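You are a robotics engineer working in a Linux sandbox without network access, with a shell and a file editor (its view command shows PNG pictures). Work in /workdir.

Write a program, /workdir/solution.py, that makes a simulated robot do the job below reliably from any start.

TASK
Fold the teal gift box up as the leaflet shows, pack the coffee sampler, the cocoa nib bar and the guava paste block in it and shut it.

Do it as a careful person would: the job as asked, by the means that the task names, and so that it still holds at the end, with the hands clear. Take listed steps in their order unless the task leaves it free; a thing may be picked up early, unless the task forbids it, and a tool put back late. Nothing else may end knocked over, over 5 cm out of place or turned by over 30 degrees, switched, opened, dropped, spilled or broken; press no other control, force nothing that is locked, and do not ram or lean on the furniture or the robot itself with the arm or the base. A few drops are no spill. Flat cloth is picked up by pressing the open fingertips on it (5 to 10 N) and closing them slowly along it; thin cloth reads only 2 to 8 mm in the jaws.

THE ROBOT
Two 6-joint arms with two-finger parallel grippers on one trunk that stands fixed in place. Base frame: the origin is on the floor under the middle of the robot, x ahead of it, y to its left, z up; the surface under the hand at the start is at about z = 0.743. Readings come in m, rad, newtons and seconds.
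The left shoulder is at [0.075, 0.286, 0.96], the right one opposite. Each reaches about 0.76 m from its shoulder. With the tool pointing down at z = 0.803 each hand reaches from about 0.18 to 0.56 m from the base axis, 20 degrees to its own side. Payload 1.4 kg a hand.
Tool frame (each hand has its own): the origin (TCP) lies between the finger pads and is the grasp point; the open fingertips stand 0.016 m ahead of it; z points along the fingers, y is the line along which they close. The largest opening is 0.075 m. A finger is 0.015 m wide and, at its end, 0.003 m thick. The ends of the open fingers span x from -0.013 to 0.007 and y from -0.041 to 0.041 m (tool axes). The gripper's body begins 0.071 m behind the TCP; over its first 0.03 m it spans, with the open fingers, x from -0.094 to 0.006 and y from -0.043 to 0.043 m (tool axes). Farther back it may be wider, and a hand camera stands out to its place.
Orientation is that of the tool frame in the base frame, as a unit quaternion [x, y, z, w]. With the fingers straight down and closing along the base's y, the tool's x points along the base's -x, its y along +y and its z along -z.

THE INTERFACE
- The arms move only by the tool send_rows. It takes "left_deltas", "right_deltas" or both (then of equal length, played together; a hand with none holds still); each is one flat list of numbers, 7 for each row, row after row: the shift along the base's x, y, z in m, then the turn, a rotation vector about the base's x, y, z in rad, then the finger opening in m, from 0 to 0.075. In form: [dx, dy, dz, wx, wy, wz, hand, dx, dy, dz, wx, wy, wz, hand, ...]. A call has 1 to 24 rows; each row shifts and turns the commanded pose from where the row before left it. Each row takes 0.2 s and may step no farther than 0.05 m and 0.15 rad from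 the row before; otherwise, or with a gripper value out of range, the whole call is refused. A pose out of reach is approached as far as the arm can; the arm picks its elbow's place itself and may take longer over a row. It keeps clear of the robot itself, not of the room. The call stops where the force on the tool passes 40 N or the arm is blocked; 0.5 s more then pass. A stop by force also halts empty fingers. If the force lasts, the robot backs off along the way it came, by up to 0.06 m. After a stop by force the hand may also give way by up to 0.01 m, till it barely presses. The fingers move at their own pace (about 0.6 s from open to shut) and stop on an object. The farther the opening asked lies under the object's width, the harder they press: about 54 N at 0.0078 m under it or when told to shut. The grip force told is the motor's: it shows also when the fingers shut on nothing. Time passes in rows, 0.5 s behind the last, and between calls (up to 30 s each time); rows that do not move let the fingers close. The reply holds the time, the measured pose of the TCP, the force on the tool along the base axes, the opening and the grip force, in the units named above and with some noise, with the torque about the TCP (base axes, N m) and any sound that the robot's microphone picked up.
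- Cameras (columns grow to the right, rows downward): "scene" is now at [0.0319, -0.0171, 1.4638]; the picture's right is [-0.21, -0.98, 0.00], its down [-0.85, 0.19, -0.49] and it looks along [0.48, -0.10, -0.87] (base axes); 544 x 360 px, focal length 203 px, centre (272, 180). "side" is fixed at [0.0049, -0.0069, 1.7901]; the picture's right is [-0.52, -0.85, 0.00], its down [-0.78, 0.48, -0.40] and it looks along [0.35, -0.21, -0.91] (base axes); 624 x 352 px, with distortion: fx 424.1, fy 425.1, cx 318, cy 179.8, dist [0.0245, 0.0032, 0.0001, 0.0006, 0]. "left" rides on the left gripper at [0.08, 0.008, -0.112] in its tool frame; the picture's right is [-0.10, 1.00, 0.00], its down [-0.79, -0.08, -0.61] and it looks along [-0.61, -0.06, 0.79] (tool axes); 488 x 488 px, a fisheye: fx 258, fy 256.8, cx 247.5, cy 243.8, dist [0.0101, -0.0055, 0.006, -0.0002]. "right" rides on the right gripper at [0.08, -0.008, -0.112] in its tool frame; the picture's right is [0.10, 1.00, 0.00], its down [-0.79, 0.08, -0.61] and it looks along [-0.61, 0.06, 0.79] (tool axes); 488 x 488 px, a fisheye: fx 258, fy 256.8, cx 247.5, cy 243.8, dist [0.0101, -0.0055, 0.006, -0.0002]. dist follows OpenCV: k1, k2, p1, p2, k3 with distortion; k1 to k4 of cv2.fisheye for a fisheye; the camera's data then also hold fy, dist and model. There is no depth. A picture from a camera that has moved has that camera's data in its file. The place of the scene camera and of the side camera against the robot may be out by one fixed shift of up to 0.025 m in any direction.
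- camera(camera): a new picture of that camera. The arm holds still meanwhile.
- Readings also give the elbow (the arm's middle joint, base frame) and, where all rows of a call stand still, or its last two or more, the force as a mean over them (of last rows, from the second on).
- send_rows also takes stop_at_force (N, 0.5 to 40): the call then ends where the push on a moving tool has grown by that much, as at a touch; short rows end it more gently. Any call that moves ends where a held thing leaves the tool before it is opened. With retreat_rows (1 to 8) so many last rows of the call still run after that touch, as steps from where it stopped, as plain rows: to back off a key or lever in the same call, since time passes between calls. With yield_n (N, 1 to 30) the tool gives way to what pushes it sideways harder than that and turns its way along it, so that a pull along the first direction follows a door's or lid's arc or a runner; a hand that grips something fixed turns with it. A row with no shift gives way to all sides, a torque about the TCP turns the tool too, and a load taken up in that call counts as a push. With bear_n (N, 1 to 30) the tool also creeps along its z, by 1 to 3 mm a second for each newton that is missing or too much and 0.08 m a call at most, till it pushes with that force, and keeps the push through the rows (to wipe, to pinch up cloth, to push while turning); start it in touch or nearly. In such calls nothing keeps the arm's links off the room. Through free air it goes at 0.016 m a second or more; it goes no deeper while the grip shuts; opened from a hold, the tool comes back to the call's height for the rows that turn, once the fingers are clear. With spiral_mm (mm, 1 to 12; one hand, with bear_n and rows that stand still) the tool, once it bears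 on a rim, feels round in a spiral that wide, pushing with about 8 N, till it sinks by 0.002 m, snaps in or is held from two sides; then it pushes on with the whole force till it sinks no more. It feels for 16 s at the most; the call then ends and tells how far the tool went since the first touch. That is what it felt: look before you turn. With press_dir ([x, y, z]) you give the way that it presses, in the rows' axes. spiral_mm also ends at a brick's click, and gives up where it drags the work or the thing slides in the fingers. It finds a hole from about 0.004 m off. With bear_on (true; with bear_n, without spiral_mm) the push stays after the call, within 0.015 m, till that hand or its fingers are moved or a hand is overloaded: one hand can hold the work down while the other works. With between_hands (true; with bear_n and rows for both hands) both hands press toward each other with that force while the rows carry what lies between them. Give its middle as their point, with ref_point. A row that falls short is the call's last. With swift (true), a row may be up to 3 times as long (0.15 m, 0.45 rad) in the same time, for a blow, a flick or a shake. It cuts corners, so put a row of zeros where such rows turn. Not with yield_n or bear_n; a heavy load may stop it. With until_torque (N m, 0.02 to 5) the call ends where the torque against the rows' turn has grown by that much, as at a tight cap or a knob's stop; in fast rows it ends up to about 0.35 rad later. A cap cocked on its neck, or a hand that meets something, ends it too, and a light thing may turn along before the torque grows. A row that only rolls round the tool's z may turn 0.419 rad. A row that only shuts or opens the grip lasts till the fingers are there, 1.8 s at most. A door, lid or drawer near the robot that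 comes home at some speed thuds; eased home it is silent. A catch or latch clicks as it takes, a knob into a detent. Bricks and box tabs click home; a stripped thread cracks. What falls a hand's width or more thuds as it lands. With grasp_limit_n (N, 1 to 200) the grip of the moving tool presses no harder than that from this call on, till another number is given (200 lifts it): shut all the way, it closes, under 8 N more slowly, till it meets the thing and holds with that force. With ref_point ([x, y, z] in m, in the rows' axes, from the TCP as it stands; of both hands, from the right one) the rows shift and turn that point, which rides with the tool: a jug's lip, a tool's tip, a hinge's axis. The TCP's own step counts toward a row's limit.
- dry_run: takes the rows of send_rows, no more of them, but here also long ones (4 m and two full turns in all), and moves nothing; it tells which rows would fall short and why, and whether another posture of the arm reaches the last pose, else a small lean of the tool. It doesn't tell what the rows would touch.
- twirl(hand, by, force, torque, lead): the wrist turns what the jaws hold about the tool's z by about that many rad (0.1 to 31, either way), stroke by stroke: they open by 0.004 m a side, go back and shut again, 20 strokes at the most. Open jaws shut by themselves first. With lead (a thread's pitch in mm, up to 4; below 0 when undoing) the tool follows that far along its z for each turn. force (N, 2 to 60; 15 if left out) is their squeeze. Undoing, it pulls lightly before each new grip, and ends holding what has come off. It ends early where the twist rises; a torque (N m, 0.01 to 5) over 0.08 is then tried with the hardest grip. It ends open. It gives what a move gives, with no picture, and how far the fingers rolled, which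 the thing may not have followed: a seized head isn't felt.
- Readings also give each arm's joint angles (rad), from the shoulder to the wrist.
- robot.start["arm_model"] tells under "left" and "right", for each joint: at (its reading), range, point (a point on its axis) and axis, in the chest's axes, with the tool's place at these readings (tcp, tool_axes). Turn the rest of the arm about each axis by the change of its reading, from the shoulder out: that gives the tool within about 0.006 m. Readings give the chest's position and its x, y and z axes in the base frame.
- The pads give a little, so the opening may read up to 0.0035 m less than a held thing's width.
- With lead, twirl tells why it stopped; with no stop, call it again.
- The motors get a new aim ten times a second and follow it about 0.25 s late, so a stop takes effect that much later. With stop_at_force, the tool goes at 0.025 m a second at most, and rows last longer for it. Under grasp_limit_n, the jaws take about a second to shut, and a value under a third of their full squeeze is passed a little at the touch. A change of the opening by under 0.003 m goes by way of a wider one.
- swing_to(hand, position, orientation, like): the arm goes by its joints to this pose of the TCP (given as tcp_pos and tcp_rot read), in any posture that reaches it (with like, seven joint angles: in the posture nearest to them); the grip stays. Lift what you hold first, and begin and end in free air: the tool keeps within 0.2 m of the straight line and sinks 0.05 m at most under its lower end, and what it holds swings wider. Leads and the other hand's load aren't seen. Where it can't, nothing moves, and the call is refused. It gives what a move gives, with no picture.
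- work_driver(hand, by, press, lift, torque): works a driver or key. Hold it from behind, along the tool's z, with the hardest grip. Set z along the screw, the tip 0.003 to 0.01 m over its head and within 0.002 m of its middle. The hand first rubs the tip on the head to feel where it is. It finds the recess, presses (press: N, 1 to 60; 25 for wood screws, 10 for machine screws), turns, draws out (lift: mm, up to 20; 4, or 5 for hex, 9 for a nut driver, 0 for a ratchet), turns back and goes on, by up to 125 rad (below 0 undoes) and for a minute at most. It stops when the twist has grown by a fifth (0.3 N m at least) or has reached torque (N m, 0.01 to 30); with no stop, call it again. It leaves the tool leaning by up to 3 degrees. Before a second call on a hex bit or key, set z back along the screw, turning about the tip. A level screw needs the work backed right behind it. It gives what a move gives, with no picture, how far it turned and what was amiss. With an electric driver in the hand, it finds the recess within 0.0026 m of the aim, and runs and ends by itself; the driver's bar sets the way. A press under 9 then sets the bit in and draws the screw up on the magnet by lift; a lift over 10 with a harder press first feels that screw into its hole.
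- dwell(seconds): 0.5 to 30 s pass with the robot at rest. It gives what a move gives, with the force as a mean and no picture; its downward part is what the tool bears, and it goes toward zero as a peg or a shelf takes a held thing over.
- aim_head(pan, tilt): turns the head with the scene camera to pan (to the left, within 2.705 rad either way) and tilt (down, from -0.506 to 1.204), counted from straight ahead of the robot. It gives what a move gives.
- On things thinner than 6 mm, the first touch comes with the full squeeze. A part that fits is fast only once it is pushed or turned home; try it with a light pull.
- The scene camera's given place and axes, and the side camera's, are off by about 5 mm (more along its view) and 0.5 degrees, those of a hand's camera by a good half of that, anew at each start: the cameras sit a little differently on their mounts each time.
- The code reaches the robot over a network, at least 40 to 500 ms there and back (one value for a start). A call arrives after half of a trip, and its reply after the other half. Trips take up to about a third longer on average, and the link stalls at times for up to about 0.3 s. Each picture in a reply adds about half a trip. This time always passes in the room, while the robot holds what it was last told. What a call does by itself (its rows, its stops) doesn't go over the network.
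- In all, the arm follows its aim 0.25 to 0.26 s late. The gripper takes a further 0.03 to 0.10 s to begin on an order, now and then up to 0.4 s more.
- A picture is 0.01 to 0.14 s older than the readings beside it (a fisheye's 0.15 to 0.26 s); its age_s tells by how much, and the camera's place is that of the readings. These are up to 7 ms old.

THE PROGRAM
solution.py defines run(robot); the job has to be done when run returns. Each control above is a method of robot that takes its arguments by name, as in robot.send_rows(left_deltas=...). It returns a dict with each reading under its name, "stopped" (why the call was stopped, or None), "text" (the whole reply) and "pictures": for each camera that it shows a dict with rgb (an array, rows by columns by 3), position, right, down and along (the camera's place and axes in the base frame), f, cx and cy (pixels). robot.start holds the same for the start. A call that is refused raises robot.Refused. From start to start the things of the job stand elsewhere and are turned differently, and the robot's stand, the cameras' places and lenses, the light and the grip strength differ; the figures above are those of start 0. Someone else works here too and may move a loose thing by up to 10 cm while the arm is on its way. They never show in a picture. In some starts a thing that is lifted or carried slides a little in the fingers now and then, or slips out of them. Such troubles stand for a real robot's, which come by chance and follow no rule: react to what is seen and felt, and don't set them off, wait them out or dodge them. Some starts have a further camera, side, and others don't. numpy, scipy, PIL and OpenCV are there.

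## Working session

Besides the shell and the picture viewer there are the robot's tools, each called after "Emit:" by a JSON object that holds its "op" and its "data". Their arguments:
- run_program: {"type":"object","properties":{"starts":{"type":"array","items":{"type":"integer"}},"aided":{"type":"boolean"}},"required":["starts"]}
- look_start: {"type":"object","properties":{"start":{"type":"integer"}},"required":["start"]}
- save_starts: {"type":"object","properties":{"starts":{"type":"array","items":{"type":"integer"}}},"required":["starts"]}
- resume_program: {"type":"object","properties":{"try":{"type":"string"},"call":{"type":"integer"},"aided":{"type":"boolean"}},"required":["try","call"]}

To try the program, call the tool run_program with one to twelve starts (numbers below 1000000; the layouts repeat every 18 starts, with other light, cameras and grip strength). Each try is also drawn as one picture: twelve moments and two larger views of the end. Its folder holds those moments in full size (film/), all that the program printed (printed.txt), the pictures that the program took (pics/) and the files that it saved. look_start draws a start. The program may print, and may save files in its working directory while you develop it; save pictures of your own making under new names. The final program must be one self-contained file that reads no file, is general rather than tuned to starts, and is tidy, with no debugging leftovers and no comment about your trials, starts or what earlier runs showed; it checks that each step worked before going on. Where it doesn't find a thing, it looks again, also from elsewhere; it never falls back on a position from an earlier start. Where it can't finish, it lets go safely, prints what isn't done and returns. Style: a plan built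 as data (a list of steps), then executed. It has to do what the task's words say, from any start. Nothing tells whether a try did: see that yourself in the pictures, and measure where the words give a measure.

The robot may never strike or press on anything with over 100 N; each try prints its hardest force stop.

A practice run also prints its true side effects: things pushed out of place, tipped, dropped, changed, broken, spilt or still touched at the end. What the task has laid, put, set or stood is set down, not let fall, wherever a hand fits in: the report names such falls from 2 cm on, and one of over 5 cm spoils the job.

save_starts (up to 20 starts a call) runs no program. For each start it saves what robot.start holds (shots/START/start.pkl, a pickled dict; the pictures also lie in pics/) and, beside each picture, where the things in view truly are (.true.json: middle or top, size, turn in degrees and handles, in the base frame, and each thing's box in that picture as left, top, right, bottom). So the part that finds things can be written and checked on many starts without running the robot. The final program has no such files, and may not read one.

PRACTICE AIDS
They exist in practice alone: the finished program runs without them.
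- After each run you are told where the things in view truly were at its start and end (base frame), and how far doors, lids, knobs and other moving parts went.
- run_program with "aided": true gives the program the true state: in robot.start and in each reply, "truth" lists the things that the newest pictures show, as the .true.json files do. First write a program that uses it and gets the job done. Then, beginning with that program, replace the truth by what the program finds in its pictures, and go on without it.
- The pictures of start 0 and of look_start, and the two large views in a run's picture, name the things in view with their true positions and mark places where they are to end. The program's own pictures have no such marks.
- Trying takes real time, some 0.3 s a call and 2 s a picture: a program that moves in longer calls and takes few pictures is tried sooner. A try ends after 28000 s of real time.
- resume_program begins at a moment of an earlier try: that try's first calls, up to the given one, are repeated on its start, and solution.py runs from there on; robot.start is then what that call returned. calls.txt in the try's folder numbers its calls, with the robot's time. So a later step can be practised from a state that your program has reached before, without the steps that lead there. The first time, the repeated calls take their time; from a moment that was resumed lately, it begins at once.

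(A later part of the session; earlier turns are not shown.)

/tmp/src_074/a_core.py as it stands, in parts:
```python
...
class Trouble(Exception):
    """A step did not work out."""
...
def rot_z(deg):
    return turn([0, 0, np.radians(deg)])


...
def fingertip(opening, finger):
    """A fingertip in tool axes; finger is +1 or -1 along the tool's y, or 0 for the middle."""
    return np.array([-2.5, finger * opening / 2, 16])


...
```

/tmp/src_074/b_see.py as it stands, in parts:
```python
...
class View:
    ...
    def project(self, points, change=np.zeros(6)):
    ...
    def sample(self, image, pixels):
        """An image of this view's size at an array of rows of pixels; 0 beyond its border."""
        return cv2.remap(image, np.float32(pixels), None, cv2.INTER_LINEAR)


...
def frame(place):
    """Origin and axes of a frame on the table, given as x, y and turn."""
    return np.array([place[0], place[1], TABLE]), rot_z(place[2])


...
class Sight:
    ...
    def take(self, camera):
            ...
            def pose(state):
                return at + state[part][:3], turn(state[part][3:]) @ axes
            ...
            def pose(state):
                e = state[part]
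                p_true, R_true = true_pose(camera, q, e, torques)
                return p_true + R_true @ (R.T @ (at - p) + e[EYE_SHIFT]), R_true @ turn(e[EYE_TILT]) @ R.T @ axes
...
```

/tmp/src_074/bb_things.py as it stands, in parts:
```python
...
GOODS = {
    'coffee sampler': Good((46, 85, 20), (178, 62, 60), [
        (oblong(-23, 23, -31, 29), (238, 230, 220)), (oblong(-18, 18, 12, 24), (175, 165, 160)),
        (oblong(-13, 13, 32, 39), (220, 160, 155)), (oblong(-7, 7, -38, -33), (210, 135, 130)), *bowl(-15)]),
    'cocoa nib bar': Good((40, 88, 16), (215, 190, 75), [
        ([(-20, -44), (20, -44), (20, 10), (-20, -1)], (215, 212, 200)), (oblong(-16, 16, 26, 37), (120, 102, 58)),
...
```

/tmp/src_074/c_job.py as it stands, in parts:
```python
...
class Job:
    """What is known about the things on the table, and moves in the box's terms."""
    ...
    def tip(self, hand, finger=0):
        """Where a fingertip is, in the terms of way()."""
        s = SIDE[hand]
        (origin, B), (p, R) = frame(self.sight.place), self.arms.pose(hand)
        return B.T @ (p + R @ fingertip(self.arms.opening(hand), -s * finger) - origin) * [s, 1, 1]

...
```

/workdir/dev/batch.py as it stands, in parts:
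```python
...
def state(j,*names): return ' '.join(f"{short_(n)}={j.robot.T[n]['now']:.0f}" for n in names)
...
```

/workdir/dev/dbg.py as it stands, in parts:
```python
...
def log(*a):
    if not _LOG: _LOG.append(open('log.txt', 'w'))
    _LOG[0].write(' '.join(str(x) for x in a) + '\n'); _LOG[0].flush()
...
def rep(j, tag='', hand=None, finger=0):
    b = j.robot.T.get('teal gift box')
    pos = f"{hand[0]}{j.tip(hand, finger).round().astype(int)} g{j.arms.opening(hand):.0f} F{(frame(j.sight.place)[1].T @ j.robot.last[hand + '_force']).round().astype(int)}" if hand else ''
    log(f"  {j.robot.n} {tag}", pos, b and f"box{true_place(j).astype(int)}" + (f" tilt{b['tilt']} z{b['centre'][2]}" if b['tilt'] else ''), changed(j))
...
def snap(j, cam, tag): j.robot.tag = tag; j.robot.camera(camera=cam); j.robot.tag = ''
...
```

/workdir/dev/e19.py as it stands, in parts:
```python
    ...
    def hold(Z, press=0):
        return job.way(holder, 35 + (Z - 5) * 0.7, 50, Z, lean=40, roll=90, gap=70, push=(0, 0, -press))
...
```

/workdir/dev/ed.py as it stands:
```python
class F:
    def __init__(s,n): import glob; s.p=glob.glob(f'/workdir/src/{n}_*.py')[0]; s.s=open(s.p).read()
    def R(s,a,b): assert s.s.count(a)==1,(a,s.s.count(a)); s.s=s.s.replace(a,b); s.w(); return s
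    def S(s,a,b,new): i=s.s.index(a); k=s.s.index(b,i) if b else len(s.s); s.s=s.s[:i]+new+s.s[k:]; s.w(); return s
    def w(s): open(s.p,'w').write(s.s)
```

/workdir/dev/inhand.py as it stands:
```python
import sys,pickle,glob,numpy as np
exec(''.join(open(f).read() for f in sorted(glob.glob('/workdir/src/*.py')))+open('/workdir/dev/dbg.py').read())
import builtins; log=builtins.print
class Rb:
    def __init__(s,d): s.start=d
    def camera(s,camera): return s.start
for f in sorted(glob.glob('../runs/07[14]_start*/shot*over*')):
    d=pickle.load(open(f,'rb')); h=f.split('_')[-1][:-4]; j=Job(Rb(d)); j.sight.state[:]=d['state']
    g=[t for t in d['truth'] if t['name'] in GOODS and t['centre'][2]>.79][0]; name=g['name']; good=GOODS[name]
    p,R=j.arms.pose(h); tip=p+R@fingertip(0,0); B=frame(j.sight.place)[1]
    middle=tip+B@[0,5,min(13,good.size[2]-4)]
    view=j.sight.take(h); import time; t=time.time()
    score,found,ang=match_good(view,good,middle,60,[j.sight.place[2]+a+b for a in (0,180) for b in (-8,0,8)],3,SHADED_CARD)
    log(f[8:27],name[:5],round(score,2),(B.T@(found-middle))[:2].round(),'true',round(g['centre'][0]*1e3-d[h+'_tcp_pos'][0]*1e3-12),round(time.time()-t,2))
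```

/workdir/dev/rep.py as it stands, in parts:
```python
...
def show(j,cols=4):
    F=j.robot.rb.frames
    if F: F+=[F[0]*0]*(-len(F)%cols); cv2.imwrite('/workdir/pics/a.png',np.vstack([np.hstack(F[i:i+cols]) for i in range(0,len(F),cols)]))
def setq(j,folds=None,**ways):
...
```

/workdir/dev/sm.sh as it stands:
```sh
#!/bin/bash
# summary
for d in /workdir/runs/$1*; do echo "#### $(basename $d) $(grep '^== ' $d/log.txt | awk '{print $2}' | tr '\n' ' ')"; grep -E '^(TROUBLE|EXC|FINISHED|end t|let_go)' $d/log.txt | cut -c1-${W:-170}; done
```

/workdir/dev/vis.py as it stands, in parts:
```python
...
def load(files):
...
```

```bash
cd /workdir/dev; sed -i 's/    g=\[t for t in d\[.truth.\] if t\[.name.\] in GOODS and t\[.centre.\]\[2\]>.79\]\[0\]; name/    gs=[t for t in d["truth"] if t["name"] in GOODS and t["centre"][2]>.79]\n    if not gs: continue\n    g=gs[0]; name/' inhand.py; time python3 inhand.py; ./sm.sh 074
```

```text
071_start36/shot097 coffe 0.5 [-3. -3.] true 3 0.03
071_start36/shot103 cocoa 0.46 [  0. -21.] true 0 0.03
071_start36/shot109 guava 0.63 [0. 0.] true 0 0.02
071_start44/shot102 coffe 0.48 [ -1. -12.] true 2 0.03
071_start44/shot108 cocoa 0.69 [-0.  6.] true 6 0.03
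071_start44/shot114 guava 0.7 [0. 3.] true 4 0.02
071_start49/shot111 coffe 0.4 [ -4. -13.] true -1 0.03
071_start49/shot117 cocoa 0.53 [-3. -3.] true -4 0.03
071_start49/shot123 guava 0.64 [-0. -3.] true 4 0.02
074_start58/shot092 coffe 0.65 [-0.  6.] true 2 0.03
074_start58/shot098 cocoa 0.55 [ -0. -15.] true -16 0.03
074_start58/shot104 guava 0.7 [0. 3.] true -1 0.02
074_start59/shot110 coffe 0.42 [-5. -7.] true 3 0.03
074_start59/shot116 cocoa 0.8 [-0.  6.] true 2 0.03
074_start59/shot122 guava 0.47 [  1. -15.] true -7 0.02
074_start60/shot101 coffe 0.49 [-0.  6.] true 3 0.03
074_start60/shot107 cocoa 0.6 [ -0. -12.] true -2 0.03
074_start60/shot113 guava 0.7 [-0.  3.] true 3 0.02
074_start61/shot101 coffe 0.48 [ 0. -3.] true 0 0.03
074_start61/shot107 cocoa 0.7 [-0.  3.] true 2 0.03
074_start61/shot113 guava 0.59 [ 0. -6.] true 4 0.02
074_start63/shot095 coffe 0.53 [-0. -3.] true 0 0.03
074_start63/shot101 cocoa 0.76 [-0. -3.] true 0 0.03
074_start63/shot107 guava 0.59 [-3. -0.] true 2 0.02
074_start69/shot103 coffe 0.51 [0. 6.] true 2 0.03
074_start69/shot109 cocoa 0.76 [0. 0.] true -1 0.03
074_start69/shot115 guava 0.64 [-0. -3.] true 0 0.02
074_start70/shot098 coffe 0.63 [ 3. -9.] true 0 0.03
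074_start70/shot104 cocoa 0.82 [  5. -57.] true -57 0.03
074_start71/shot103 coffe 0.56 [0. 0.] true 1 0.03
074_start71/shot109 cocoa 0.67 [0. 3.] true 0 0.03
074_start71/shot115 guava 0.65 [-3. -3.] true -4 0.02
#### 074_start58 0a 1a 4a 5a 6a 7a 7b 8a 8b 9a 9b 9c 9d 10a 11a 12a 13a 14a 15a 16a 17a 18a 19a 20a 21a 22a 23a 24a 25a 26a 27a 
FINISHED
end t= 1397.1
#### 074_start59 0a 1a 1b 2a 3a 4a 5a 6a 6b 7a 8a 8b 8c 8d 8e 8f 9a 9b 9c 10a 11a 12a 13a 14a 15a 16a 17a 18a 19a 20a 21a 22a 23a 23b 24a 25a 26a 27a 
TROUBLE Trouble('the hand missed the coffee sampler') ['set_aside:1037']
FINISHED
end t= 1700.6
#### 074_start60 0a 3a 3b 4a 4b 5a 6a 6b 7a 7b 8a 8b 9a 9b 9c 9d 10a 11a 12a 13a 14a 15a 16a 17a 18a 19a 20a 21a 22a 23a 24a 25a 26a 27a 
TROUBLE Trouble('the hand missed the guava paste block') ['set_aside:1037']
FINISHED
end t= 1719.8
#### 074_start61 0a 1a 2a 4a 4b 5a 6a 6b 7a 7b 8a 8b 8c 9a 9b 9c 9d 10a 11a 12a 13a 14a 15a 16a 17a 18a 19a 20a 21a 22a 23a 24a 25a 26a 27a 
FINISHED
end t= 1547.7
#### 074_start63 0a 1a 1b 3a 5a 6a 7a 8a 8b 9a 9b 9c 9d 10a 11a 12a 13a 14a 15a 16a 17a 18a 19a 20a 21a 22a 23a 24a 25a 26a 27a 
TROUBLE Trouble('the hand missed the coffee sampler') ['set_aside:1037']
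FINISHED
end t= 1465.6
#### 074_start64 0a 1a 3a 3b 4a 4b 4c 4d 4e 4f 5a 6a 7a 7b 8a 8b 8c 8d 8e 9a 9b 9c 9d 10a 11a 12a 13a 14a 15a 16a 17a 18a 18b 18c 
TROUBLE Trouble('the hand missed the guava paste block') ['set_aside:1037']
EXC Trouble('it did not work in 3 tries') ['perform:1793']
end t= 1412.0
#### 074_start65 0a 1a 2a 3a 4a 4b 5a 6a 7a 7b 8a 8b 8c 9a 9b 9c 9d 10a 11a 12a 13a 14a 15a 16a 17a 18a 18b 18c 
EXC Trouble('it did not work in 3 tries') ['perform:1793']
end t= 1554.1
#### 074_start66 0a 1a 1b 2a 3a 4a 4b 5a 6a 7a 8a 8b 9a 9b 9c 9d 10a 11a 12a 12b 13a 14a 15a 16a 17a 18a 18b 18c 
TROUBLE Trouble('the hand missed the coffee sampler') ['set_aside:1037']
EXC Trouble('it did not work in 3 tries') ['perform:1793']
end t= 1343.7
#### 074_start68 0a 1a 2a 3a 4a 4b 4c 4d 4e 4f 4g 4h 4i 4j 4k 4l 
EXC IndexError('string index out of range') ['perform:1788', 'announce:1874']
end t= 305.9
#### 074_start69 0a 1a 2a 3a 4a 4b 5a 6a 6b 7a 8a 8b 9a 9b 9c 9d 10a 11a 12a 13a 14a 15a 16a 17a 18a 19a 20a 21a 22a 23a 24a 25a 25b 25c 25d 
EXC Trouble('it did not work in 4 tries') ['perform:1793']
end t= 1720.5
#### 074_start70 0a 1a 4a 5a 6a 7a 8a 8b 8c 8d 9a 9b 9c 9d 10a 11a 12a 13a 14a 15a 16a 17a 18a 19a 20a 21a 21b 21c 21d 
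TROUBLE Trouble('the cocoa nib bar is out of sight or reach') ['pack:1066']
TROUBLE Trouble('the cocoa nib bar is out of sight or reach') ['pack:1066']
TROUBLE Trouble('the cocoa nib bar is out of sight or reach') ['pack:1066']
EXC Trouble('it did not work in 4 tries') ['perform:1793']
end t= 1517.2
#### 074_start71 0a 1a 2a 3a 4a 4b 5a 6a 6b 7a 7b 8a 8b 8c 9a 9b 9c 9d 10a 11a 12a 13a 14a 15a 16a 17a 18a 19a 20a 21a 22a 23a 24a 25a 26a 27a 
FINISHED
end t= 1785.7
real	0m1.331s
user	0m1.450s
sys	0m0.060s
```

```bash
cd /workdir/runs; awk '/^== 21a/,/^== 22a/' 074_start70/log.txt | cut -c1-220; ls 074_start70 | sed -n 1,400p | grep -E "shot(09|10|11)"
```

```text
== 21a pack the cocoa nib bar call 550 t=1178
  !551 t=1178 every row is in reach
  !552 t=1178 every row is in reach
  spot cocoa 0.94 [614. 269. 242.] true[ 613  272    8 -118]
  561 grip l[270 207   4] g41 F[1 4 1] box[399   5 -91] 
  566 over l[-17   1  74] g40 F[-8 -7 -1] box[399   5 -91] 
  572 down l[-9  7  9] g39 F[4 2 2] box[387   5 -95] 
  spot cocoa 0.42 [363.  -4.  75.] true[362   0  41 -89]tilt48
  spot cocoa 0.41 [363.   3.  72.] true[362   0  41 -89]tilt48
 look (371, 0.88, 1240) [387.   6. -95.] err[ 0.2 -0.3  0.8] RT=90(80) RI=90(100)
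== 21b pack the cocoa nib bar call 584 t=1225
  spot cocoa 0.43 [366.  -4.  78.] true[362   0  41 -89]tilt48
  spot cocoa 0.43 [365.   1.  72.] true[362   0  41 -89]tilt48
survey [('cocoa', 0.8, False, 'true[362   0  41 -89]tilt48')]
survey [('cocoa', 0.8, False, 'true[362   0  41 -89]tilt48')]
survey [('cocoa', 0.8, False, 'true[362   0  41 -89]tilt48')]
survey [('cocoa', 0.8, False, 'true[362   0  41 -89]tilt48')]
survey [('cocoa', 0.8, False, 'true[362   0  41 -89]tilt48')]
survey [('cocoa', 0.8, False, 'true[362   0  41 -89]tilt48')]
survey [('cocoa', 0.8, False, 'true[362   0  41 -89]tilt48')]
survey [('cocoa', 0.8, False, 'true[362   0  41 -89]tilt48')]
survey [('cocoa', 0.8, False, 'true[362   0  41 -89]tilt48')]
survey [('cocoa', 0.8, False, 'true[362   0  41 -89]tilt48')]
PRINT   trouble: the cocoa nib bar is out of sight or reach
TROUBLE Trouble('the cocoa nib bar is out of sight or reach') ['pack:1066']
  629 exc l[330  74 179] g75 F[  1 -13  -5] box[388   5 -95] 
  630 exc r[325 129 177] g75 F[  0 -11  -5] box[388   5 -95] 
 look (365, 0.87, 1199) [387.   5. -95.] err[ 0.1 -0.6  0.8] RT=90(80) RI=90(100)
== 21c pack the cocoa nib bar call 647 t=1323
  spot cocoa 0.43 [366.  -4.  78.] true[362   0  41 -89]tilt48
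  spot cocoa 0.42 [365.   0.  72.] true[362   0  41 -89]tilt48
survey [('cocoa', 0.8, False, 'true[362   0  41 -89]tilt48')]
survey [('cocoa', 0.8, False, 'true[362   0  41 -89]tilt48')]
survey [('cocoa', 0.8, False, 'true[362   0  41 -89]tilt48')]
survey [('cocoa', 0.8, False, 'true[362   0  41 -89]tilt48')]
survey [('cocoa', 0.8, False, 'true[362   0  41 -89]tilt48')]
survey [('cocoa', 0.8, False, 'true[362   0  41 -89]tilt48')]
survey [('cocoa', 0.8, False, 'true[362   0  41 -89]tilt48')]
survey [('cocoa', 0.8, False, 'true[362   0  41 -89]tilt48')]
survey [('cocoa', 0.8, False, 'true[362   0  41 -89]tilt48')]
survey [('cocoa', 0.8, False, 'true[362   0  41 -89]tilt48')]
PRINT   trouble: the cocoa nib bar is out of sight or reach
TROUBLE Trouble('the cocoa nib bar is out of sight or reach') ['pack:1066']
  692 exc l[328  72 183] g75 F[  1 -13  -5] box[388   5 -95] 
  693 exc r[326 129 176] g75 F[  2 -11  -4] box[388   5 -95] 
 look (360, 0.86, 1209) [387.   5. -95.] err[-0.2 -0.6  0.7] RT=90(80) RI=90(100)
== 21d pack the cocoa nib bar call 710 t=1421
  spot cocoa 0.43 [366.  -4.  78.] true[362   0  41 -89]tilt48
  spot cocoa 0.42 [364.   0.  72.] true[362   0  41 -89]tilt48
survey [('cocoa', 0.8, False, 'true[362   0  41 -89]tilt48')]
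survey [('cocoa', 0.8, False, 'true[362   0  41 -89]tilt48')]
survey [('cocoa', 0.8, False, 'true[362   0  41 -89]tilt48')]
survey [('cocoa', 0.8, False, 'true[362   0  41 -89]tilt48')]
survey [('cocoa', 0.8, False, 'true[362   0  41 -89]tilt48')]
survey [('cocoa', 0.8, False, 'true[362   0  41 -89]tilt48')]
survey [('cocoa', 0.8, False, 'true[362   0  41 -89]tilt48')]
survey [('cocoa', 0.8, False, 'true[362   0  41 -89]tilt48')]
survey [('cocoa', 0.8, False, 'true[362   0  41 -89]tilt48')]
survey [('cocoa', 0.8, False, 'true[362   0  41 -89]tilt48')]
PRINT   trouble: the cocoa nib bar is out of sight or reach
TROUBLE Trouble('the cocoa nib bar is out of sight or reach') ['pack:1066']
  755 exc l[330  74 182] g75 F[  1 -13  -4] box[388   5 -95] 
  756 exc r[326 129 175] g75 F[  1 -13  -3] box[388   5 -95] 
 look (387, 0.89, 1230) [387.   6. -95.] err[-0.2 -0.3  0.8] tuck=2 RT=90(80) RI=90(100)
EXC Trouble('it did not work in 4 tries') ['perform:1793']
end t= 1517.2
shot090_square_scene.pkl
shot091_18a_left.pkl
shot092_18a_right.pkl
shot093_18a_scene.pkl
shot094_19a_left.pkl
shot095_19a_right.pkl
shot096_19a_scene.pkl
shot097_20a_left.pkl
shot098_over_left.pkl
shot099_20a_left.pkl
shot100_20a_left.pkl
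shot101_20a_right.pkl
shot102_20a_scene.pkl
shot103_21a_left.pkl
shot104_over_left.pkl
shot105_21a_left.pkl
shot106_21a_left.pkl
shot107_21a_left.pkl
shot108_21a_right.pkl
shot109_21a_scene.pkl
shot110_21b_left.pkl
shot111_21b_left.pkl
shot112_21b_left.pkl
shot113_21b_right.pkl
shot114_21b_scene.pkl
shot115_21b_left.pkl
shot116_21b_right.pkl
shot117_21b_scene.pkl
shot118_21b_left.pkl
shot119_21b_right.pkl
```

```bash
cd /workdir/dev; cat > ih2.py <<'E'
import sys,pickle,glob,numpy as np
exec(''.join(open(f).read() for f in sorted(glob.glob('/workdir/src/*.py')))+open('/workdir/dev/dbg.py').read())
import builtins; log=builtins.print
class Rb:
    def __init__(s,d): s.start=d
    def camera(s,camera): return s.start
ims=[]
for f in sorted(glob.glob('../runs/07[14]_start*/shot*over*')):
    d=pickle.load(open(f,'rb')); h=f.split('_')[-1][:-4]; j=Job(Rb(d)); j.sight.state[:]=d['state']
    gs=[t for t in d["truth"] if t["name"] in GOODS and t["centre"][2]>.79]
    if not gs: continue
    g=gs[0]; name=g['name']; good=GOODS[name]
    p,R=j.arms.pose(h); tip=p+R@fingertip(0,0); B=frame(j.sight.place)[1]
    middle=tip+B@[0,5,min(13,good.size[2]-4)]
    view=j.sight.take(h)
    u,v=np.meshgrid(np.arange(-50,50,.7),np.arange(70,-110,-.7))
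    im=np.uint8(np.clip(view.sample(view.rgb,view.project(middle+np.dstack([u,v])@B[:,:2].T)),0,255)).copy()
    cv2.putText(im,f"{f[17:19]} {g['tilt']} {round(g['centre'][0]*1e3-d[h+'_tcp_pos'][0]*1e3-12)}",(2,12),0,.45,(255,255,255)); cv2.circle(im,(71,100),2,(0,255,0),-1)
    ims.append(im)
ims+=[ims[0]*0]*(-len(ims)%11)
cv2.imwrite('/workdir/pics/a.png',np.vstack([np.hstack(ims[i:i+11]) for i in range(0,len(ims),11)])[...,::-1])
E
python3 ih2.py
```

```text
(no output)
```

View /workdir/pics/a.png

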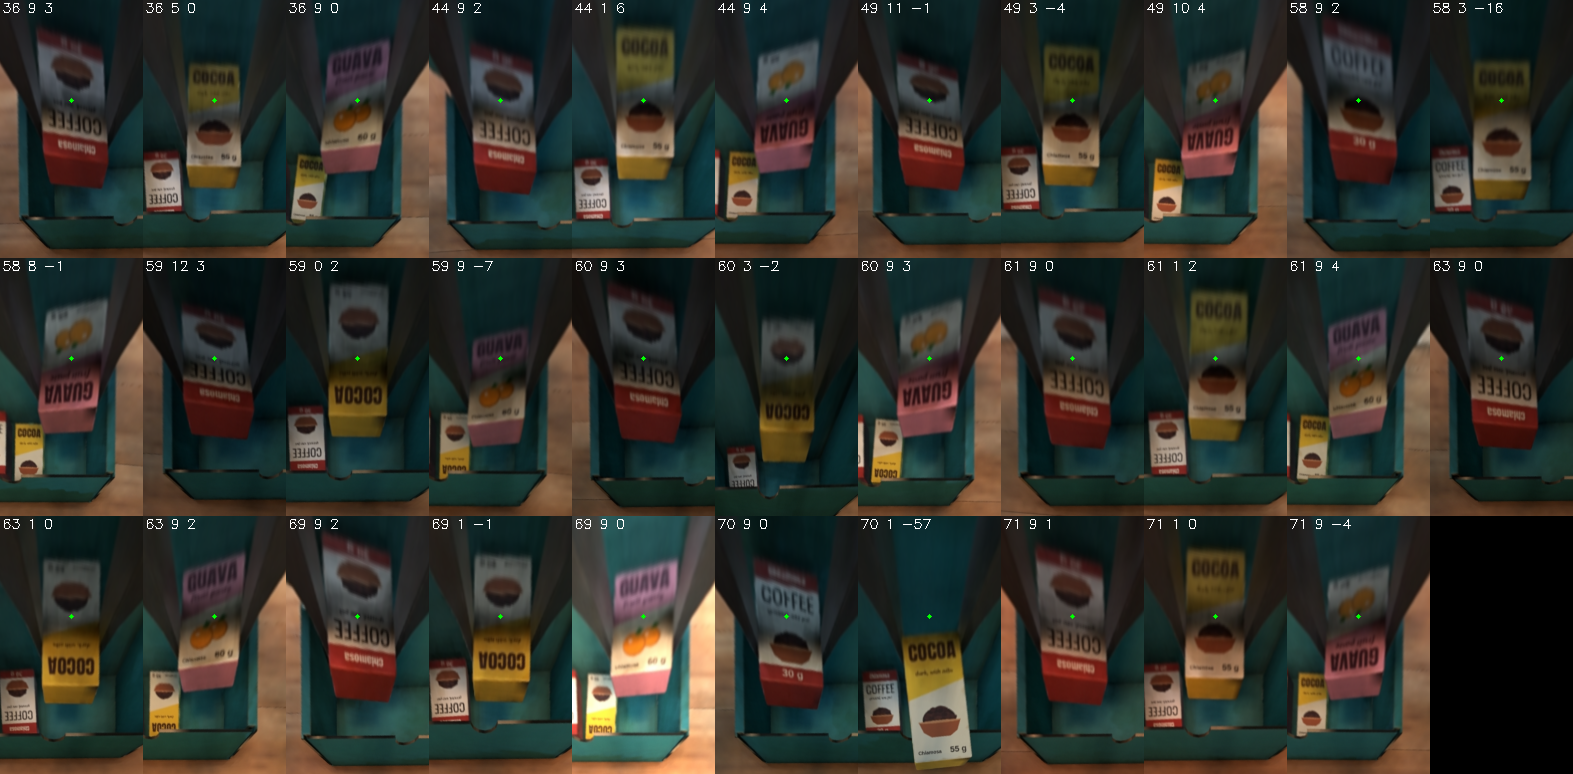

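```bash
cd /workdir/dev; cat > e1.py <<'E'
from ed import F
d=F('d1')
d.R('''def pack(job, name):
''','''def overhang(job, name, hand):
    """How much farther than meant a good that is held over the box sticks out towards the robot."""
    view, (p, R), B = job.sight.take(hand), job.arms.pose(hand), frame(job.sight.place)[1]
    _, length, height = GOODS[name].size
    underside = p + R @ fingertip(0, 0) + B @ [0, 5, -max(height - 13, 4)]
    across, along = np.meshgrid(np.arange(-8.0, 9, 2), np.arange(15.0, 100))
    teal = view.sample(view.teal, view.project(underside + np.dstack([across, -along]) @ B[:, :2].T)) > 0.05
    beyond = np.convolve(teal.mean(1), np.ones(5) / 5, 'same') > 0.5
    return along[beyond].min(initial=100) - length / 2


def pack(job, name):
''')
E
python3 e1.py; cat > ih3.py <<'E'
import sys,pickle,glob,numpy as np
exec(''.join(open(f).read() for f in sorted(glob.glob('/workdir/src/*.py')))+open('/workdir/dev/dbg.py').read())
import builtins; log=builtins.print
class Rb:
    def __init__(s,d): s.start=d
    def camera(s,camera): return s.start
for f in sorted(glob.glob('../runs/0[67]*_start*/shot*over*')):
    d=pickle.load(open(f,'rb')); h=f.split('_')[-1][:-4]; j=Job(Rb(d))
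    if len(d['state'])!=len(j.sight.state): continue
    j.sight.state[:]=d['state']
    gs=[t for t in d["truth"] if t["name"] in GOODS and t["centre"][2]>.79]
    if not gs: log(f[8:27],'none held',[round(overhang(j,n,h)) for n in GOODS]); continue
    g=gs[0]; name=g['name']; box=[t for t in d['truth'] if t['name']=='teal gift box'][0]
    B=rot_z(box['yaw']); rel=B.T@(np.array(g['centre'])-box['centre'])*1e3
    o=overhang(j,name,h)
    log(f[8:27],name[:5],round(o),'tipY',round(j.tip(h)[1]),'est centre Y',round(j.tip(h)[1]+5-o),'true',rel[1].round(), 'err',round(j.tip(h)[1]+5-o-rel[1]),'tilt',g['tilt'])
E
python3 ih3.py
```

```text
066_start27/shot002 coffe 10 tipY -3 est centre Y -7 true -8.0 err 1 tilt 9
067_start27/shot002 coffe 2 tipY 1 est centre Y 4 true 3.0 err 1 tilt 8
067_start27/shot008 cocoa 0 tipY 0 est centre Y 5 true 2.0 err 3 tilt 2
067_start27/shot014 guava 2 tipY 0 est centre Y 3 true 2.0 err 1 tilt 8
071_start36/shot097 coffe -2 tipY -1 est centre Y 6 true 5.0 err 1 tilt 9
071_start36/shot103 cocoa 2 tipY -1 est centre Y 2 true 3.0 err -1 tilt 5
071_start36/shot109 guava -3 tipY 0 est centre Y 8 true 4.0 err 4 tilt 9
071_start44/shot102 coffe 4 tipY 0 est centre Y 2 true 4.0 err -2 tilt 9
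071_start44/shot108 cocoa -5 tipY 3 est centre Y 13 true 9.0 err 4 tilt 1
071_start44/shot114 guava -3 tipY 1 est centre Y 9 true 5.0 err 4 tilt 9
071_start49/shot111 coffe 2 tipY -2 est centre Y 2 true 1.0 err 0 tilt 11
071_start49/shot117 cocoa 2 tipY -1 est centre Y 2 true 1.0 err 2 tilt 3
071_start49/shot123 guava 1 tipY 0 est centre Y 4 true 6.0 err -2 tilt 10
071_start50/shot120 none held [-28, -29, -20]
071_start50/shot133 none held [-28, -29, -20]
071_start50/shot146 none held [-28, -29, -20]
071_start50/shot159 none held [-28, -29, -20]
074_start58/shot092 coffe -6 tipY -1 est centre Y 11 true 9.0 err 2 tilt 9
074_start58/shot098 cocoa 12 tipY 0 est centre Y -7 true -8.0 err 2 tilt 3
074_start58/shot104 guava 0 tipY 1 est centre Y 6 true 5.0 err 1 tilt 8
074_start59/shot110 coffe -6 tipY -4 est centre Y 8 true 3.0 err 5 tilt 12
074_start59/shot116 cocoa -4 tipY 2 est centre Y 11 true 7.0 err 4 tilt 0
074_start59/shot122 guava 8 tipY 0 est centre Y -3 true -3.0 err -1 tilt 9
074_start60/shot101 coffe -6 tipY 0 est centre Y 10 true 8.0 err 2 tilt 9
074_start60/shot107 cocoa 5 tipY 0 est centre Y 0 true 2.0 err -2 tilt 3
074_start60/shot113 guava 1 tipY -1 est centre Y 3 true 3.0 err 0 tilt 9
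074_start61/shot101 coffe 0 tipY -1 est centre Y 4 true 2.0 err 2 tilt 9
074_start61/shot107 cocoa -2 tipY 0 est centre Y 7 true 7.0 err 1 tilt 1
074_start61/shot113 guava 1 tipY 0 est centre Y 4 true 5.0 err -2 tilt 9
074_start63/shot095 coffe 4 tipY 0 est centre Y 1 true 2.0 err -1 tilt 9
074_start63/shot101 cocoa 4 tipY 1 est centre Y 2 true 3.0 err -1 tilt 1
074_start63/shot107 guava -2 tipY -1 est centre Y 6 true 4.0 err 2 tilt 9
074_start69/shot103 coffe -4 tipY 2 est centre Y 10 true 7.0 err 3 tilt 9
074_start69/shot109 cocoa 1 tipY 0 est centre Y 4 true 2.0 err 2 tilt 1
074_start69/shot115 guava 4 tipY 0 est centre Y 1 true 1.0 err 0 tilt 9
074_start70/shot098 coffe 4 tipY -1 est centre Y 0 true 3.0 err -3 tilt 9
074_start70/shot104 cocoa 56 tipY 1 est centre Y -50 true -52.0 err 2 tilt 1
074_start71/shot103 coffe 0 tipY 0 est centre Y 5 true 6.0 err -1 tilt 9
074_start71/shot109 cocoa 0 tipY -1 est centre Y 4 true 3.0 err 2 tilt 1
074_start71/shot115 guava 6 tipY 0 est centre Y -1 true -3.0 err 2 tilt 9
```

```bash
cd /workdir/dev; cat > e1.py <<'E'
from ed import F
d=F('d1')
d.R('''    origin, B = frame(job.sight.place)

    def at(X, up, grip=0):
        place = np.r_[origin[:2] + B[:2, :2] @ [X, 9], job.sight.place[2] - hold.twist]
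''','''    (origin, B), Y = frame(job.sight.place), 9

    def at(X, up, grip=0):
        place = np.r_[origin[:2] + B[:2, :2] @ [X, Y], job.sight.place[2] - hold.twist]
''')
d.R('''        rep(job, 'over', hand); snap(job, hand, 'over')  #D
''','''        job.robot.tag = 'over'  #D
        slid = overhang(job, name, hand)
        job.robot.tag = ''; rep(job, f'over {slid:.0f}', hand)  #D
        if not -19 < slid < 24:
            raise Trouble(f'the {name} is held too near its end')
        Y += np.clip(slid - np.clip(slid, -5, 5), -10, 12)
''')
E
python3 e1.py; cd ../runs; for s in 64 65 66 71 58 59; do echo "#### $s"; awk '/^== 18a/,/^== (18b|19a)/' 074_start$s/log.txt | grep -v '^  !' | cut -c1-170 | head -30; done
```

```text
#### 64
== 18a roll the right side wall over the ears call 552 t=1058
  559 front wall r[ 43 -64  39] g3 F[ 2 -3  1] box[399  -9 -92] RBE=81 RI=19 RO=46 RT=1
  567 ear l[93 37 40] g2 F[-1 -1  4] box[400  -8 -91] LI=16
  572 square l[94 26 30] g2 F[ 3  3 11] box[400  -8 -91] back=84 front=92 LBE=90
  573 square r[ 44 -58  39] g3 F[ 3 -8  6] box[400  -8 -91] 
  579 raised r[ 97 -14  87] g0 F[ 3 -1 -3] box[400  -8 -91] tilt1 z0.746 RBE=89 RO=87
  580 spread r[124  -3  58] g54 F[ 3 -4  5] box[399  -8 -91] tilt1 z0.746 RBE=93 RI=38 RO=91 RT=15
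      RFE=100 RBE=93 RO=91 RT=15 RI=38 RW=0
  581 half r[104  -6  55] g39 F[ 7 -5  8] box[400  -7 -91] RT=58
      RFE=100 RBE=93 RO=91 RT=58 RI=39 RW=0
  583 rolled r[97 -9 30] g35 F[ 3 -2  3] box[400  -7 -91] RBE=90 RI=83 RT=63
      front=91 RFE=99 RBE=90 RO=90 RT=63 RI=83
  586 squeezed [92. 24. 24.] g8.3 gf53.1 F[2. 4. 0.] t=63.7 i=116.1 heard=0
  587 palm10 [92. 25. 20.] g9.0 gf20.7 F[-8. -4. 20.] t=63.7 i=116.1 heard=0
  588 palm18 [94. 24. 17.] g8.8 gf18.6 F[-7. -2. 26.] t=66.2 i=113.7 heard=0
  589 palm21 [95. 23. 15.] g8.7 gf11.6 F[-5.  0. 28.] t=67.8 i=112.1 heard=0
  590 palm24 [96. 22. 14.] g9.1 gf6.7 F[-7. -2. 30.] t=69.2 i=110.8 heard=0
  591 palm25 [97. 21. 13.] g9.1 gf6.3 F[-5. -1. 32.] t=69.9 i=110.1 heard=0
  592 open [91. 21. 12.] g26.2 gf0.2 F[-4.  2. 28.] t=75.1 i=87.2 heard=0
  593 eased [88. 26. 19.] g26.3 gf0.3 F[-0.  2. -2.] t=73.4 i=92.6 heard=0
  595 squeezed [92. 26. 26.] g8.4 gf53.1 F[4. 5. 1.] t=66.2 i=113.8 heard=0
  596 palm10 [93. 26. 22.] g9.2 gf19.0 F[-7. -2. 19.] t=66.7 i=113.3 heard=0
  597 palm18 [94. 27. 19.] g9.1 gf19.5 F[-6. -3. 25.] t=68.2 i=111.7 heard=0
  598 palm21 [95. 25. 16.] g9.3 gf11.2 F[-5. -1. 26.] t=69.1 i=110.9 heard=0
  599 palm24 [97. 23. 14.] g9.4 gf6.2 F[-5. -1. 27.] t=69.9 i=110.2 heard=0
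  600 palm25 [97. 23. 14.] g9.4 gf6.1 F[-5. -1. 28.] t=70.3 i=109.7 heard=0
  601 open [91. 22. 13.] g26.0 gf0.1 F[-3.  1. 28.] t=76.0 i=86.1 heard=0
  602 eased [87. 28. 19.] g26.1 gf0.1 F[-1.  3. -2.] t=73.2 i=92.1 heard=0
  604 squeezed [92. 28. 27.] g8.5 gf50.3 F[3. 4. 0.] t=66.2 i=113.7 heard=0
  605 palm10 [93. 28. 23.] g9.0 gf18.3 F[-8. -4. 18.] t=66.9 i=113.1 heard=0
#### 65
== 18a roll the right side wall over the ears call 469 t=1147
  475 front wall r[ 41 -66  40] g2 F[ 1 -1  0] box[420  -5 -91] RI=22 RO=48 RT=1
  481 ear l[91 35 39] g2 F[-1 -1  2] box[420  -5 -91] 
  486 square l[93 24 28] g2 F[ 3  0 16] box[422  -4 -90] front=92
  487 square r[ 44 -58  38] g3 F[  4 -10   6] box[422  -4 -90] 
  493 raised r[ 96 -13  84] g0 F[ 1  0 -2] box[422  -4 -90] tilt1 z0.745 RBE=90 RO=90
  494 spread r[128  -4  56] g54 F[4 1 5] box[423  -4 -90] tilt1 z0.745 RI=41 RT=20
      RFE=94 RBE=91 RO=90 RT=20 RI=41
  495 half r[105  -5  56] g39 F[ 6 -5 10] box[423  -4 -90] RT=56
      RFE=96 RBE=92 RO=91 RT=56 RI=41
  497 rolled r[99 -7 29] g35 F[ 3 -3  3] box[423  -4 -90] LT=1 RBE=92 RI=87 RT=60
      front=91 RFE=94 RBE=92 RO=90 RT=60 RI=87
  500 squeezed [94. 25. 22.] g8.3 gf59.6 F[ 2.  3. -1.] t=58.4 i=121.1 heard=0
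  501 palm10 [94. 23. 19.] g8.8 gf21.0 F[-6. -1. 23.] t=58.2 i=121.2 heard=0
  502 palm18 [95. 22. 16.] g8.8 gf20.7 F[-4. -2. 28.] t=58.3 i=121.2 heard=0
  503 palm21 [96. 20. 13.] g9.1 gf13.0 F[-6. -2. 28.] t=58.5 i=121.0 heard=0
  504 palm24 [97. 18. 11.] g9.4 gf8.5 F[-7. -3. 33.] t=58.7 i=120.4 heard=0
  505 palm25 [97. 18. 10.] g9.4 gf8.1 F[-6. -2. 32.] t=58.8 i=120.3 heard=0
  506 open [91. 18. 10.] g25.8 gf0.1 F[-6.  1. 32.] t=63.2 i=99.1 heard=0
  507 eased [87. 26. 22.] g26.4 gf0.2 F[-4.  2.  2.] t=63.9 i=98.2 heard=0
  509 squeezed [94. 27. 23.] g8.3 gf56.5 F[ 1.  2. -1.] t=61.2 i=118.5 heard=0
  510 palm10 [94. 25. 19.] g8.7 gf20.5 F[-6. -3. 22.] t=59.8 i=119.8 heard=0
  511 palm18 [95. 23. 15.] g8.7 gf19.7 F[-4. -2. 27.] t=59.7 i=119.8 heard=0
  512 palm21 [95. 22. 13.] g9.2 gf12.5 F[-4. -2. 28.] t=59.7 i=119.9 heard=0
  513 palm24 [97. 19. 11.] g9.2 gf7.7 F[-3. -2. 32.] t=59.7 i=119.7 heard=0
  514 palm25 [97. 19. 10.] g9.2 gf7.5 F[-6. -3. 32.] t=59.8 i=119.7 heard=0
  515 open [90. 19. 10.] g26.2 gf0.1 F[-6.  3. 32.] t=65.2 i=97.2 heard=0
  516 eased [86. 28. 22.] g26.2 gf0.2 F[-3.  0.  2.] t=65.1 i=97.3 heard=0
  518 squeezed [93. 28. 23.] g8.5 gf53.6 F[ 4.  2. -0.] t=62.9 i=116.9 heard=0
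  519 palm10 [94. 26. 19.] g8.8 gf20.4 F[-4. -2. 20.] t=60.9 i=118.7 heard=0
#### 66
== 18a roll the right side wall over the ears call 491 t=975
  502 front wall r[ 42 -66  39] g3 F[0 3 0] box[417  -8 -87] front=84 RI=18 RO=48 RT=1
  508 ear l[92 35 40] g2 F[-3 -3  3] box[417  -7 -87] LBE=89
  513 square l[94 26 31] g2 F[ 2  1 12] box[419  -6 -86] front=92
  514 square r[ 43 -58  37] g3 F[ 3 -6  6] box[419  -6 -86] 
  520 raised r[ 95 -16  84] g0 F[ 1  0 -3] box[418  -7 -87] tilt1 z0.746 RBE=90 RO=90
  521 spread r[127  -8  56] g54 F[ 6 -4  5] box[417  -4 -87] tilt1 z0.746 back=82 RBE=95 RFE=107 RI=33 RT=24
      back=82 RFE=107 RBE=95 RO=91 RT=24 RI=33
  522 half r[104  -9  55] g39 F[ 6 -2  9] box[418  -3 -87] RFE=103 RT=62
      RFE=103 RBE=93 RO=91 RT=62 RI=34
  524 rolled r[ 96 -11  29] g34 F[ 2 -2  3] box[418  -3 -87] RBE=92 RFE=99 RI=86
      front=91 RFE=99 RBE=92 RO=90 RT=62 RI=86
  527 squeezed [92. 22. 23.] g8.0 gf55.1 F[2. 3. 0.] t=60.4 i=119.2 heard=0
  528 palm10 [91. 20. 20.] g8.8 gf19.1 F[-6. -2. 19.] t=60.5 i=119.1 heard=0
  529 palm18 [92. 18. 18.] g8.8 gf19.4 F[-8. -4. 25.] t=60.6 i=119.0 heard=0
  530 palm21 [93. 17. 13.] g9.0 gf11.8 F[-7. -3. 28.] t=60.8 i=118.8 heard=0
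  531 palm24 [94. 15. 12.] g9.1 gf6.5 F[-6. -2. 30.] t=61.0 i=118.6 heard=0
  532 palm25 [94. 15. 12.] g9.1 gf5.8 F[-7. -2. 32.] t=61.4 i=118.3 heard=0
  533 open [87. 14. 10.] g25.7 gf0.0 F[-7.  2. 29.] t=66.9 i=95.8 heard=0
  534 eased [85. 22. 21.] g26.1 gf0.6 F[-2.  3.  1.] t=66.7 i=97.1 heard=0
  536 squeezed [92. 23. 24.] g8.3 gf54.8 F[2. 3. 0.] t=61.1 i=118.5 heard=0
  537 palm10 [91. 21. 21.] g8.6 gf19.3 F[-6. -2. 21.] t=61.0 i=118.7 heard=0
  538 palm18 [91. 20. 18.] g8.6 gf19.2 F[-7. -2. 26.] t=61.1 i=118.6 heard=0
  539 palm21 [92. 18. 14.] g8.7 gf11.4 F[-6. -2. 27.] t=61.1 i=118.5 heard=0
  540 palm24 [93. 17. 13.] g8.9 gf6.4 F[-7. -2. 30.] t=61.3 i=118.4 heard=0
  541 palm25 [93. 16. 12.] g8.9 gf6.3 F[-6. -2. 31.] t=61.6 i=118.0 heard=0
  542 open [87. 15. 10.] g25.9 gf0.0 F[-8.  1. 33.] t=68.5 i=94.2 heard=0
  543 eased [84. 24. 21.] g25.9 gf1.0 F[-5.  1.  2.] t=68.2 i=94.8 heard=0
  545 squeezed [91. 24. 23.] g8.7 gf52.1 F[ 3.  4. -0.] t=63.7 i=116.1 heard=0
  546 palm10 [91. 22. 20.] g8.6 gf18.6 F[-5. -2. 18.] t=62.8 i=116.9 heard=0
#### 71
== 18a roll the right side wall over the ears call 478 t=1087
  484 front wall r[ 41 -64  40] g2 F[ 3 -4  1] box[411   4 -90] RI=27 RO=47 RT=1
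  495 ear l[92 37 39] g2 F[-1 -3  3] box[411   5 -90] LBE=89
  500 square l[95 26 29] g2 F[1 4 9] box[414   7 -88] front=92 LFE=91
  501 square r[ 41 -54  39] g2 F[ 3 -7  6] box[414   7 -88] 
  507 raised r[ 93 -14  86] g0 F[ 1  5 -2] box[412   6 -89] tilt1 z0.746 RO=89
  508 spread r[122  -3  59] g54 F[3 3 5] box[412   6 -89] tilt1 z0.746 RBE=92 RI=48 RT=14
      RFE=97 RBE=92 RO=91 RT=14 RI=48
  509 half r[96 -9 49] g39 F[ 2 -4  4] box[412   7 -89] RBE=90 RI=54 RT=59
      front=92 RFE=97 RBE=90 RO=90 RT=59 RI=54
  511 rolled r[ 98 -12  26] g35 F[ 3 -3  2] box[412   7 -89] RI=90 RT=63
      front=91 RFE=97 RBE=90 RO=90 RT=63 RI=90
  514 squeezed [91. 25. 24.] g8.2 gf56.6 F[3. 4. 1.] t=62.2 i=117.6 heard=0
  515 palm10 [91. 23. 20.] g8.7 gf19.3 F[-4. -1. 22.] t=62.2 i=117.5 heard=0
  516 palm18 [91. 21. 16.] g8.7 gf19.1 F[-5. -0. 29.] t=62.6 i=117.2 heard=0
  517 palm21 [92. 20. 14.] g8.7 gf12.4 F[-4. -1. 30.] t=64.5 i=115.3 heard=0
  518 palm24 [93. 18. 12.] g9.1 gf7.2 F[-5. -2. 31.] t=67.9 i=112.0 heard=0
  519 palm25 [93. 17. 11.] g9.2 gf7.3 F[-4. -0. 31.] t=69.0 i=111.0 heard=0
  520 open [87. 18. 11.] g26.2 gf0.1 F[-3.  2. 31.] t=76.3 i=86.9 heard=0
  521 eased [83. 26. 22.] g26.3 gf0.0 F[0. 4. 2.] t=75.5 i=87.4 heard=0
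  523 squeezed [90. 26. 24.] g8.2 gf57.2 F[3. 5. 0.] t=67.5 i=112.5 heard=0
  524 palm10 [90. 25. 21.] g9.0 gf19.8 F[-9. -2. 21.] t=67.5 i=112.4 heard=0
  525 palm18 [90. 23. 18.] g8.9 gf20.1 F[-6.  0. 26.] t=67.8 i=112.2 heard=0
  526 palm21 [92. 20. 14.] g9.1 gf12.5 F[-4. -0. 28.] t=68.4 i=111.6 heard=0
  527 palm24 [93. 19. 12.] g8.9 gf7.1 F[-4.  0. 28.] t=74.4 i=105.8 heard=0
  528 palm25 [93. 19. 12.] g9.2 gf7.3 F[-5. -1. 30.] t=77.2 i=103.1 heard=0
  529 open [86. 19. 11.] g26.1 gf0.0 F[-3.  2. 30.] t=80.6 i=98.7 heard=2
  530 eased [84. 25. 21.] g26.2 gf0.0 F[-2.  1.  1.] t=80.7 i=98.6 heard=2
 look (437, 0.89, 1310) [413.   6. -87.] err[-0.4 -1.   0.1] front=91(91) back=84(83) LO=44(42) RFE=90(90) RO=90(90) RT=90(81) RI=90(99)
== 19a roll the left side wall over the ears call 537 t=1203
#### 58
== 18a roll the right side wall over the ears call 405 t=816
  411 front wall r[ 40 -65  40] g2 F[ 2 -1  1] box[418  -4 -91] RBE=83 RI=24 RO=45 RT=1
  419 ear l[93 38 42] g2 F[-2 -3  2] box[418  -4 -91] 
  424 square l[94 25 31] g2 F[ 1  3 11] box[419  -3 -90] back=85 front=92 LO=39
  425 square r[ 41 -56  38] g2 F[ 3 -8  8] box[419  -3 -90] 
  431 raised r[ 94 -13  88] g0 F[ 2  0 -2] box[419  -3 -90] RBE=89 RO=86
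  432 spread r[117  -3  60] g54 F[2 0 4] box[414   1 -93] LBE=92 LFE=92 RI=41 RO=90 RT=11
      RFE=94 RBE=91 RO=90 RT=11 RI=41 RW=0
  433 half r[95 -8 52] g40 F[ 2 -2  3] box[414   1 -93] RI=52 RT=55
      RFE=94 RBE=89 RO=89 RT=55 RI=52 RW=0
  435 rolled r[ 95 -12  28] g35 F[ 2 -2  2] box[415   0 -92] front=86 RFE=89 RI=55 RT=96
      front=86 RFE=89 RBE=89 RO=89 RT=96 RI=55
  438 squeezed [90. 25. 27.] g9.3 gf50.0 F[1. 1. 0.] t=69.9 i=110.2 heard=0
  439 palm10 [90. 24. 23.] g9.1 gf20.4 F[-10.  -3.  23.] t=79.9 i=100.4 heard=2
  440 palm18 [91. 25. 16.] g10.0 gf19.1 F[-8. -4. 23.] t=80.3 i=100.0 heard=2
  441 palm21 [91. 24. 13.] g10.1 gf10.7 F[-5.  1. 24.] t=81.0 i=99.3 heard=2
  442 palm24 [92. 23. 11.] g10.1 gf10.9 F[-4. -1. 25.] t=81.0 i=99.3 heard=2
  443 palm25 [93. 21.  9.] g10.1 gf6.5 F[-4. -0. 24.] t=81.0 i=99.3 heard=2
  444 open [88. 18.  5.] g25.9 gf0.1 F[-3.  1. 27.] t=81.1 i=98.2 heard=2
  445 eased [94. 24. 14.] g26.2 gf0.0 F[ 1.  1. -3.] t=81.1 i=98.2 heard=2
 look (416, 0.89, 1677) [428.  11. -83.] err[-2.1 -0.7 -0.5] back=86 LFE=89(84) LBE=91(86) LO=40(37) RBE=90 RO=90(90) RT=90(81) RI=90(98)
== 19a roll the left side wall over the ears call 452 t=901
#### 59
== 18a roll the right side wall over the ears call 530 t=1047
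  537 front wall r[ 43 -67  38] g2 F[1 0 2] box[394   1 -89] RBE=83 RO=47
  545 ear l[93 37 41] g2 F[-1  0  3] box[394   2 -88] LBE=89
  550 square l[93 24 29] g2 F[0 3 7] box[398   0 -86] tilt1 z0.745 back=85 front=92 RO=44
  551 square r[ 47 -55  39] g2 F[ 3 -8  7] box[398   0 -86] tilt1 z0.745 
  557 raised r[ 96 -11  84] g0 F[ 2  0 -3] box[396   2 -87] RBE=90 RO=90
  558 spread r[127  -6  54] g54 F[ 6 -3  7] box[390  10 -91] LBE=94 RBE=107 RFE=106 RI=22 RT=12
      RFE=106 RBE=107 RO=92 RT=12 RI=22 RW=0
  559 half r[94 -6 52] g39 F[ 1 -2  4] box[390  11 -91] RBE=90 RFE=101 RI=30 RT=78
      RFE=101 RBE=90 RO=89 RT=78 RI=30 RW=0
  561 rolled r[94 -9 25] g35 F[ 1 -1  2] box[390  11 -91] front=86 RFE=89 RI=61 RT=95
      front=86 RFE=89 RBE=89 RO=89 RT=95 RI=61
  564 squeezed [91. 25. 25.] g8.8 gf54.3 F[0. 2. 1.] t=69.7 i=110.4 heard=0
  565 palm10 [91. 25. 21.] g9.8 gf20.0 F[-9. -4. 26.] t=80.0 i=100.4 heard=2
  566 palm18 [92. 23. 17.] g9.8 gf19.8 F[-7. -4. 28.] t=80.1 i=100.2 heard=2
  567 palm21 [93. 23. 16.] g9.7 gf11.7 F[-8. -2. 30.] t=80.6 i=99.8 heard=2
  568 palm24 [94. 21. 15.] g9.9 gf6.3 F[-8. -3. 34.] t=82.8 i=97.6 heard=2
  569 palm25 [94. 21. 14.] g9.9 gf6.9 F[-9. -2. 36.] t=84.5 i=95.9 heard=2
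  571 eased [89. 26. 19.] g26.2 gf0.1 F[-2.  2.  3.] t=85.9 i=93.5 heard=2
 look (413, 0.88, 1549) [406.   8. -85.] err[-0.3  1.  -0.3] back=85 RFE=90(90) RBE=90 RO=90(90) RT=90(86) RI=90(94)
== 19a roll the left side wall over the ears call 580 t=1135
```

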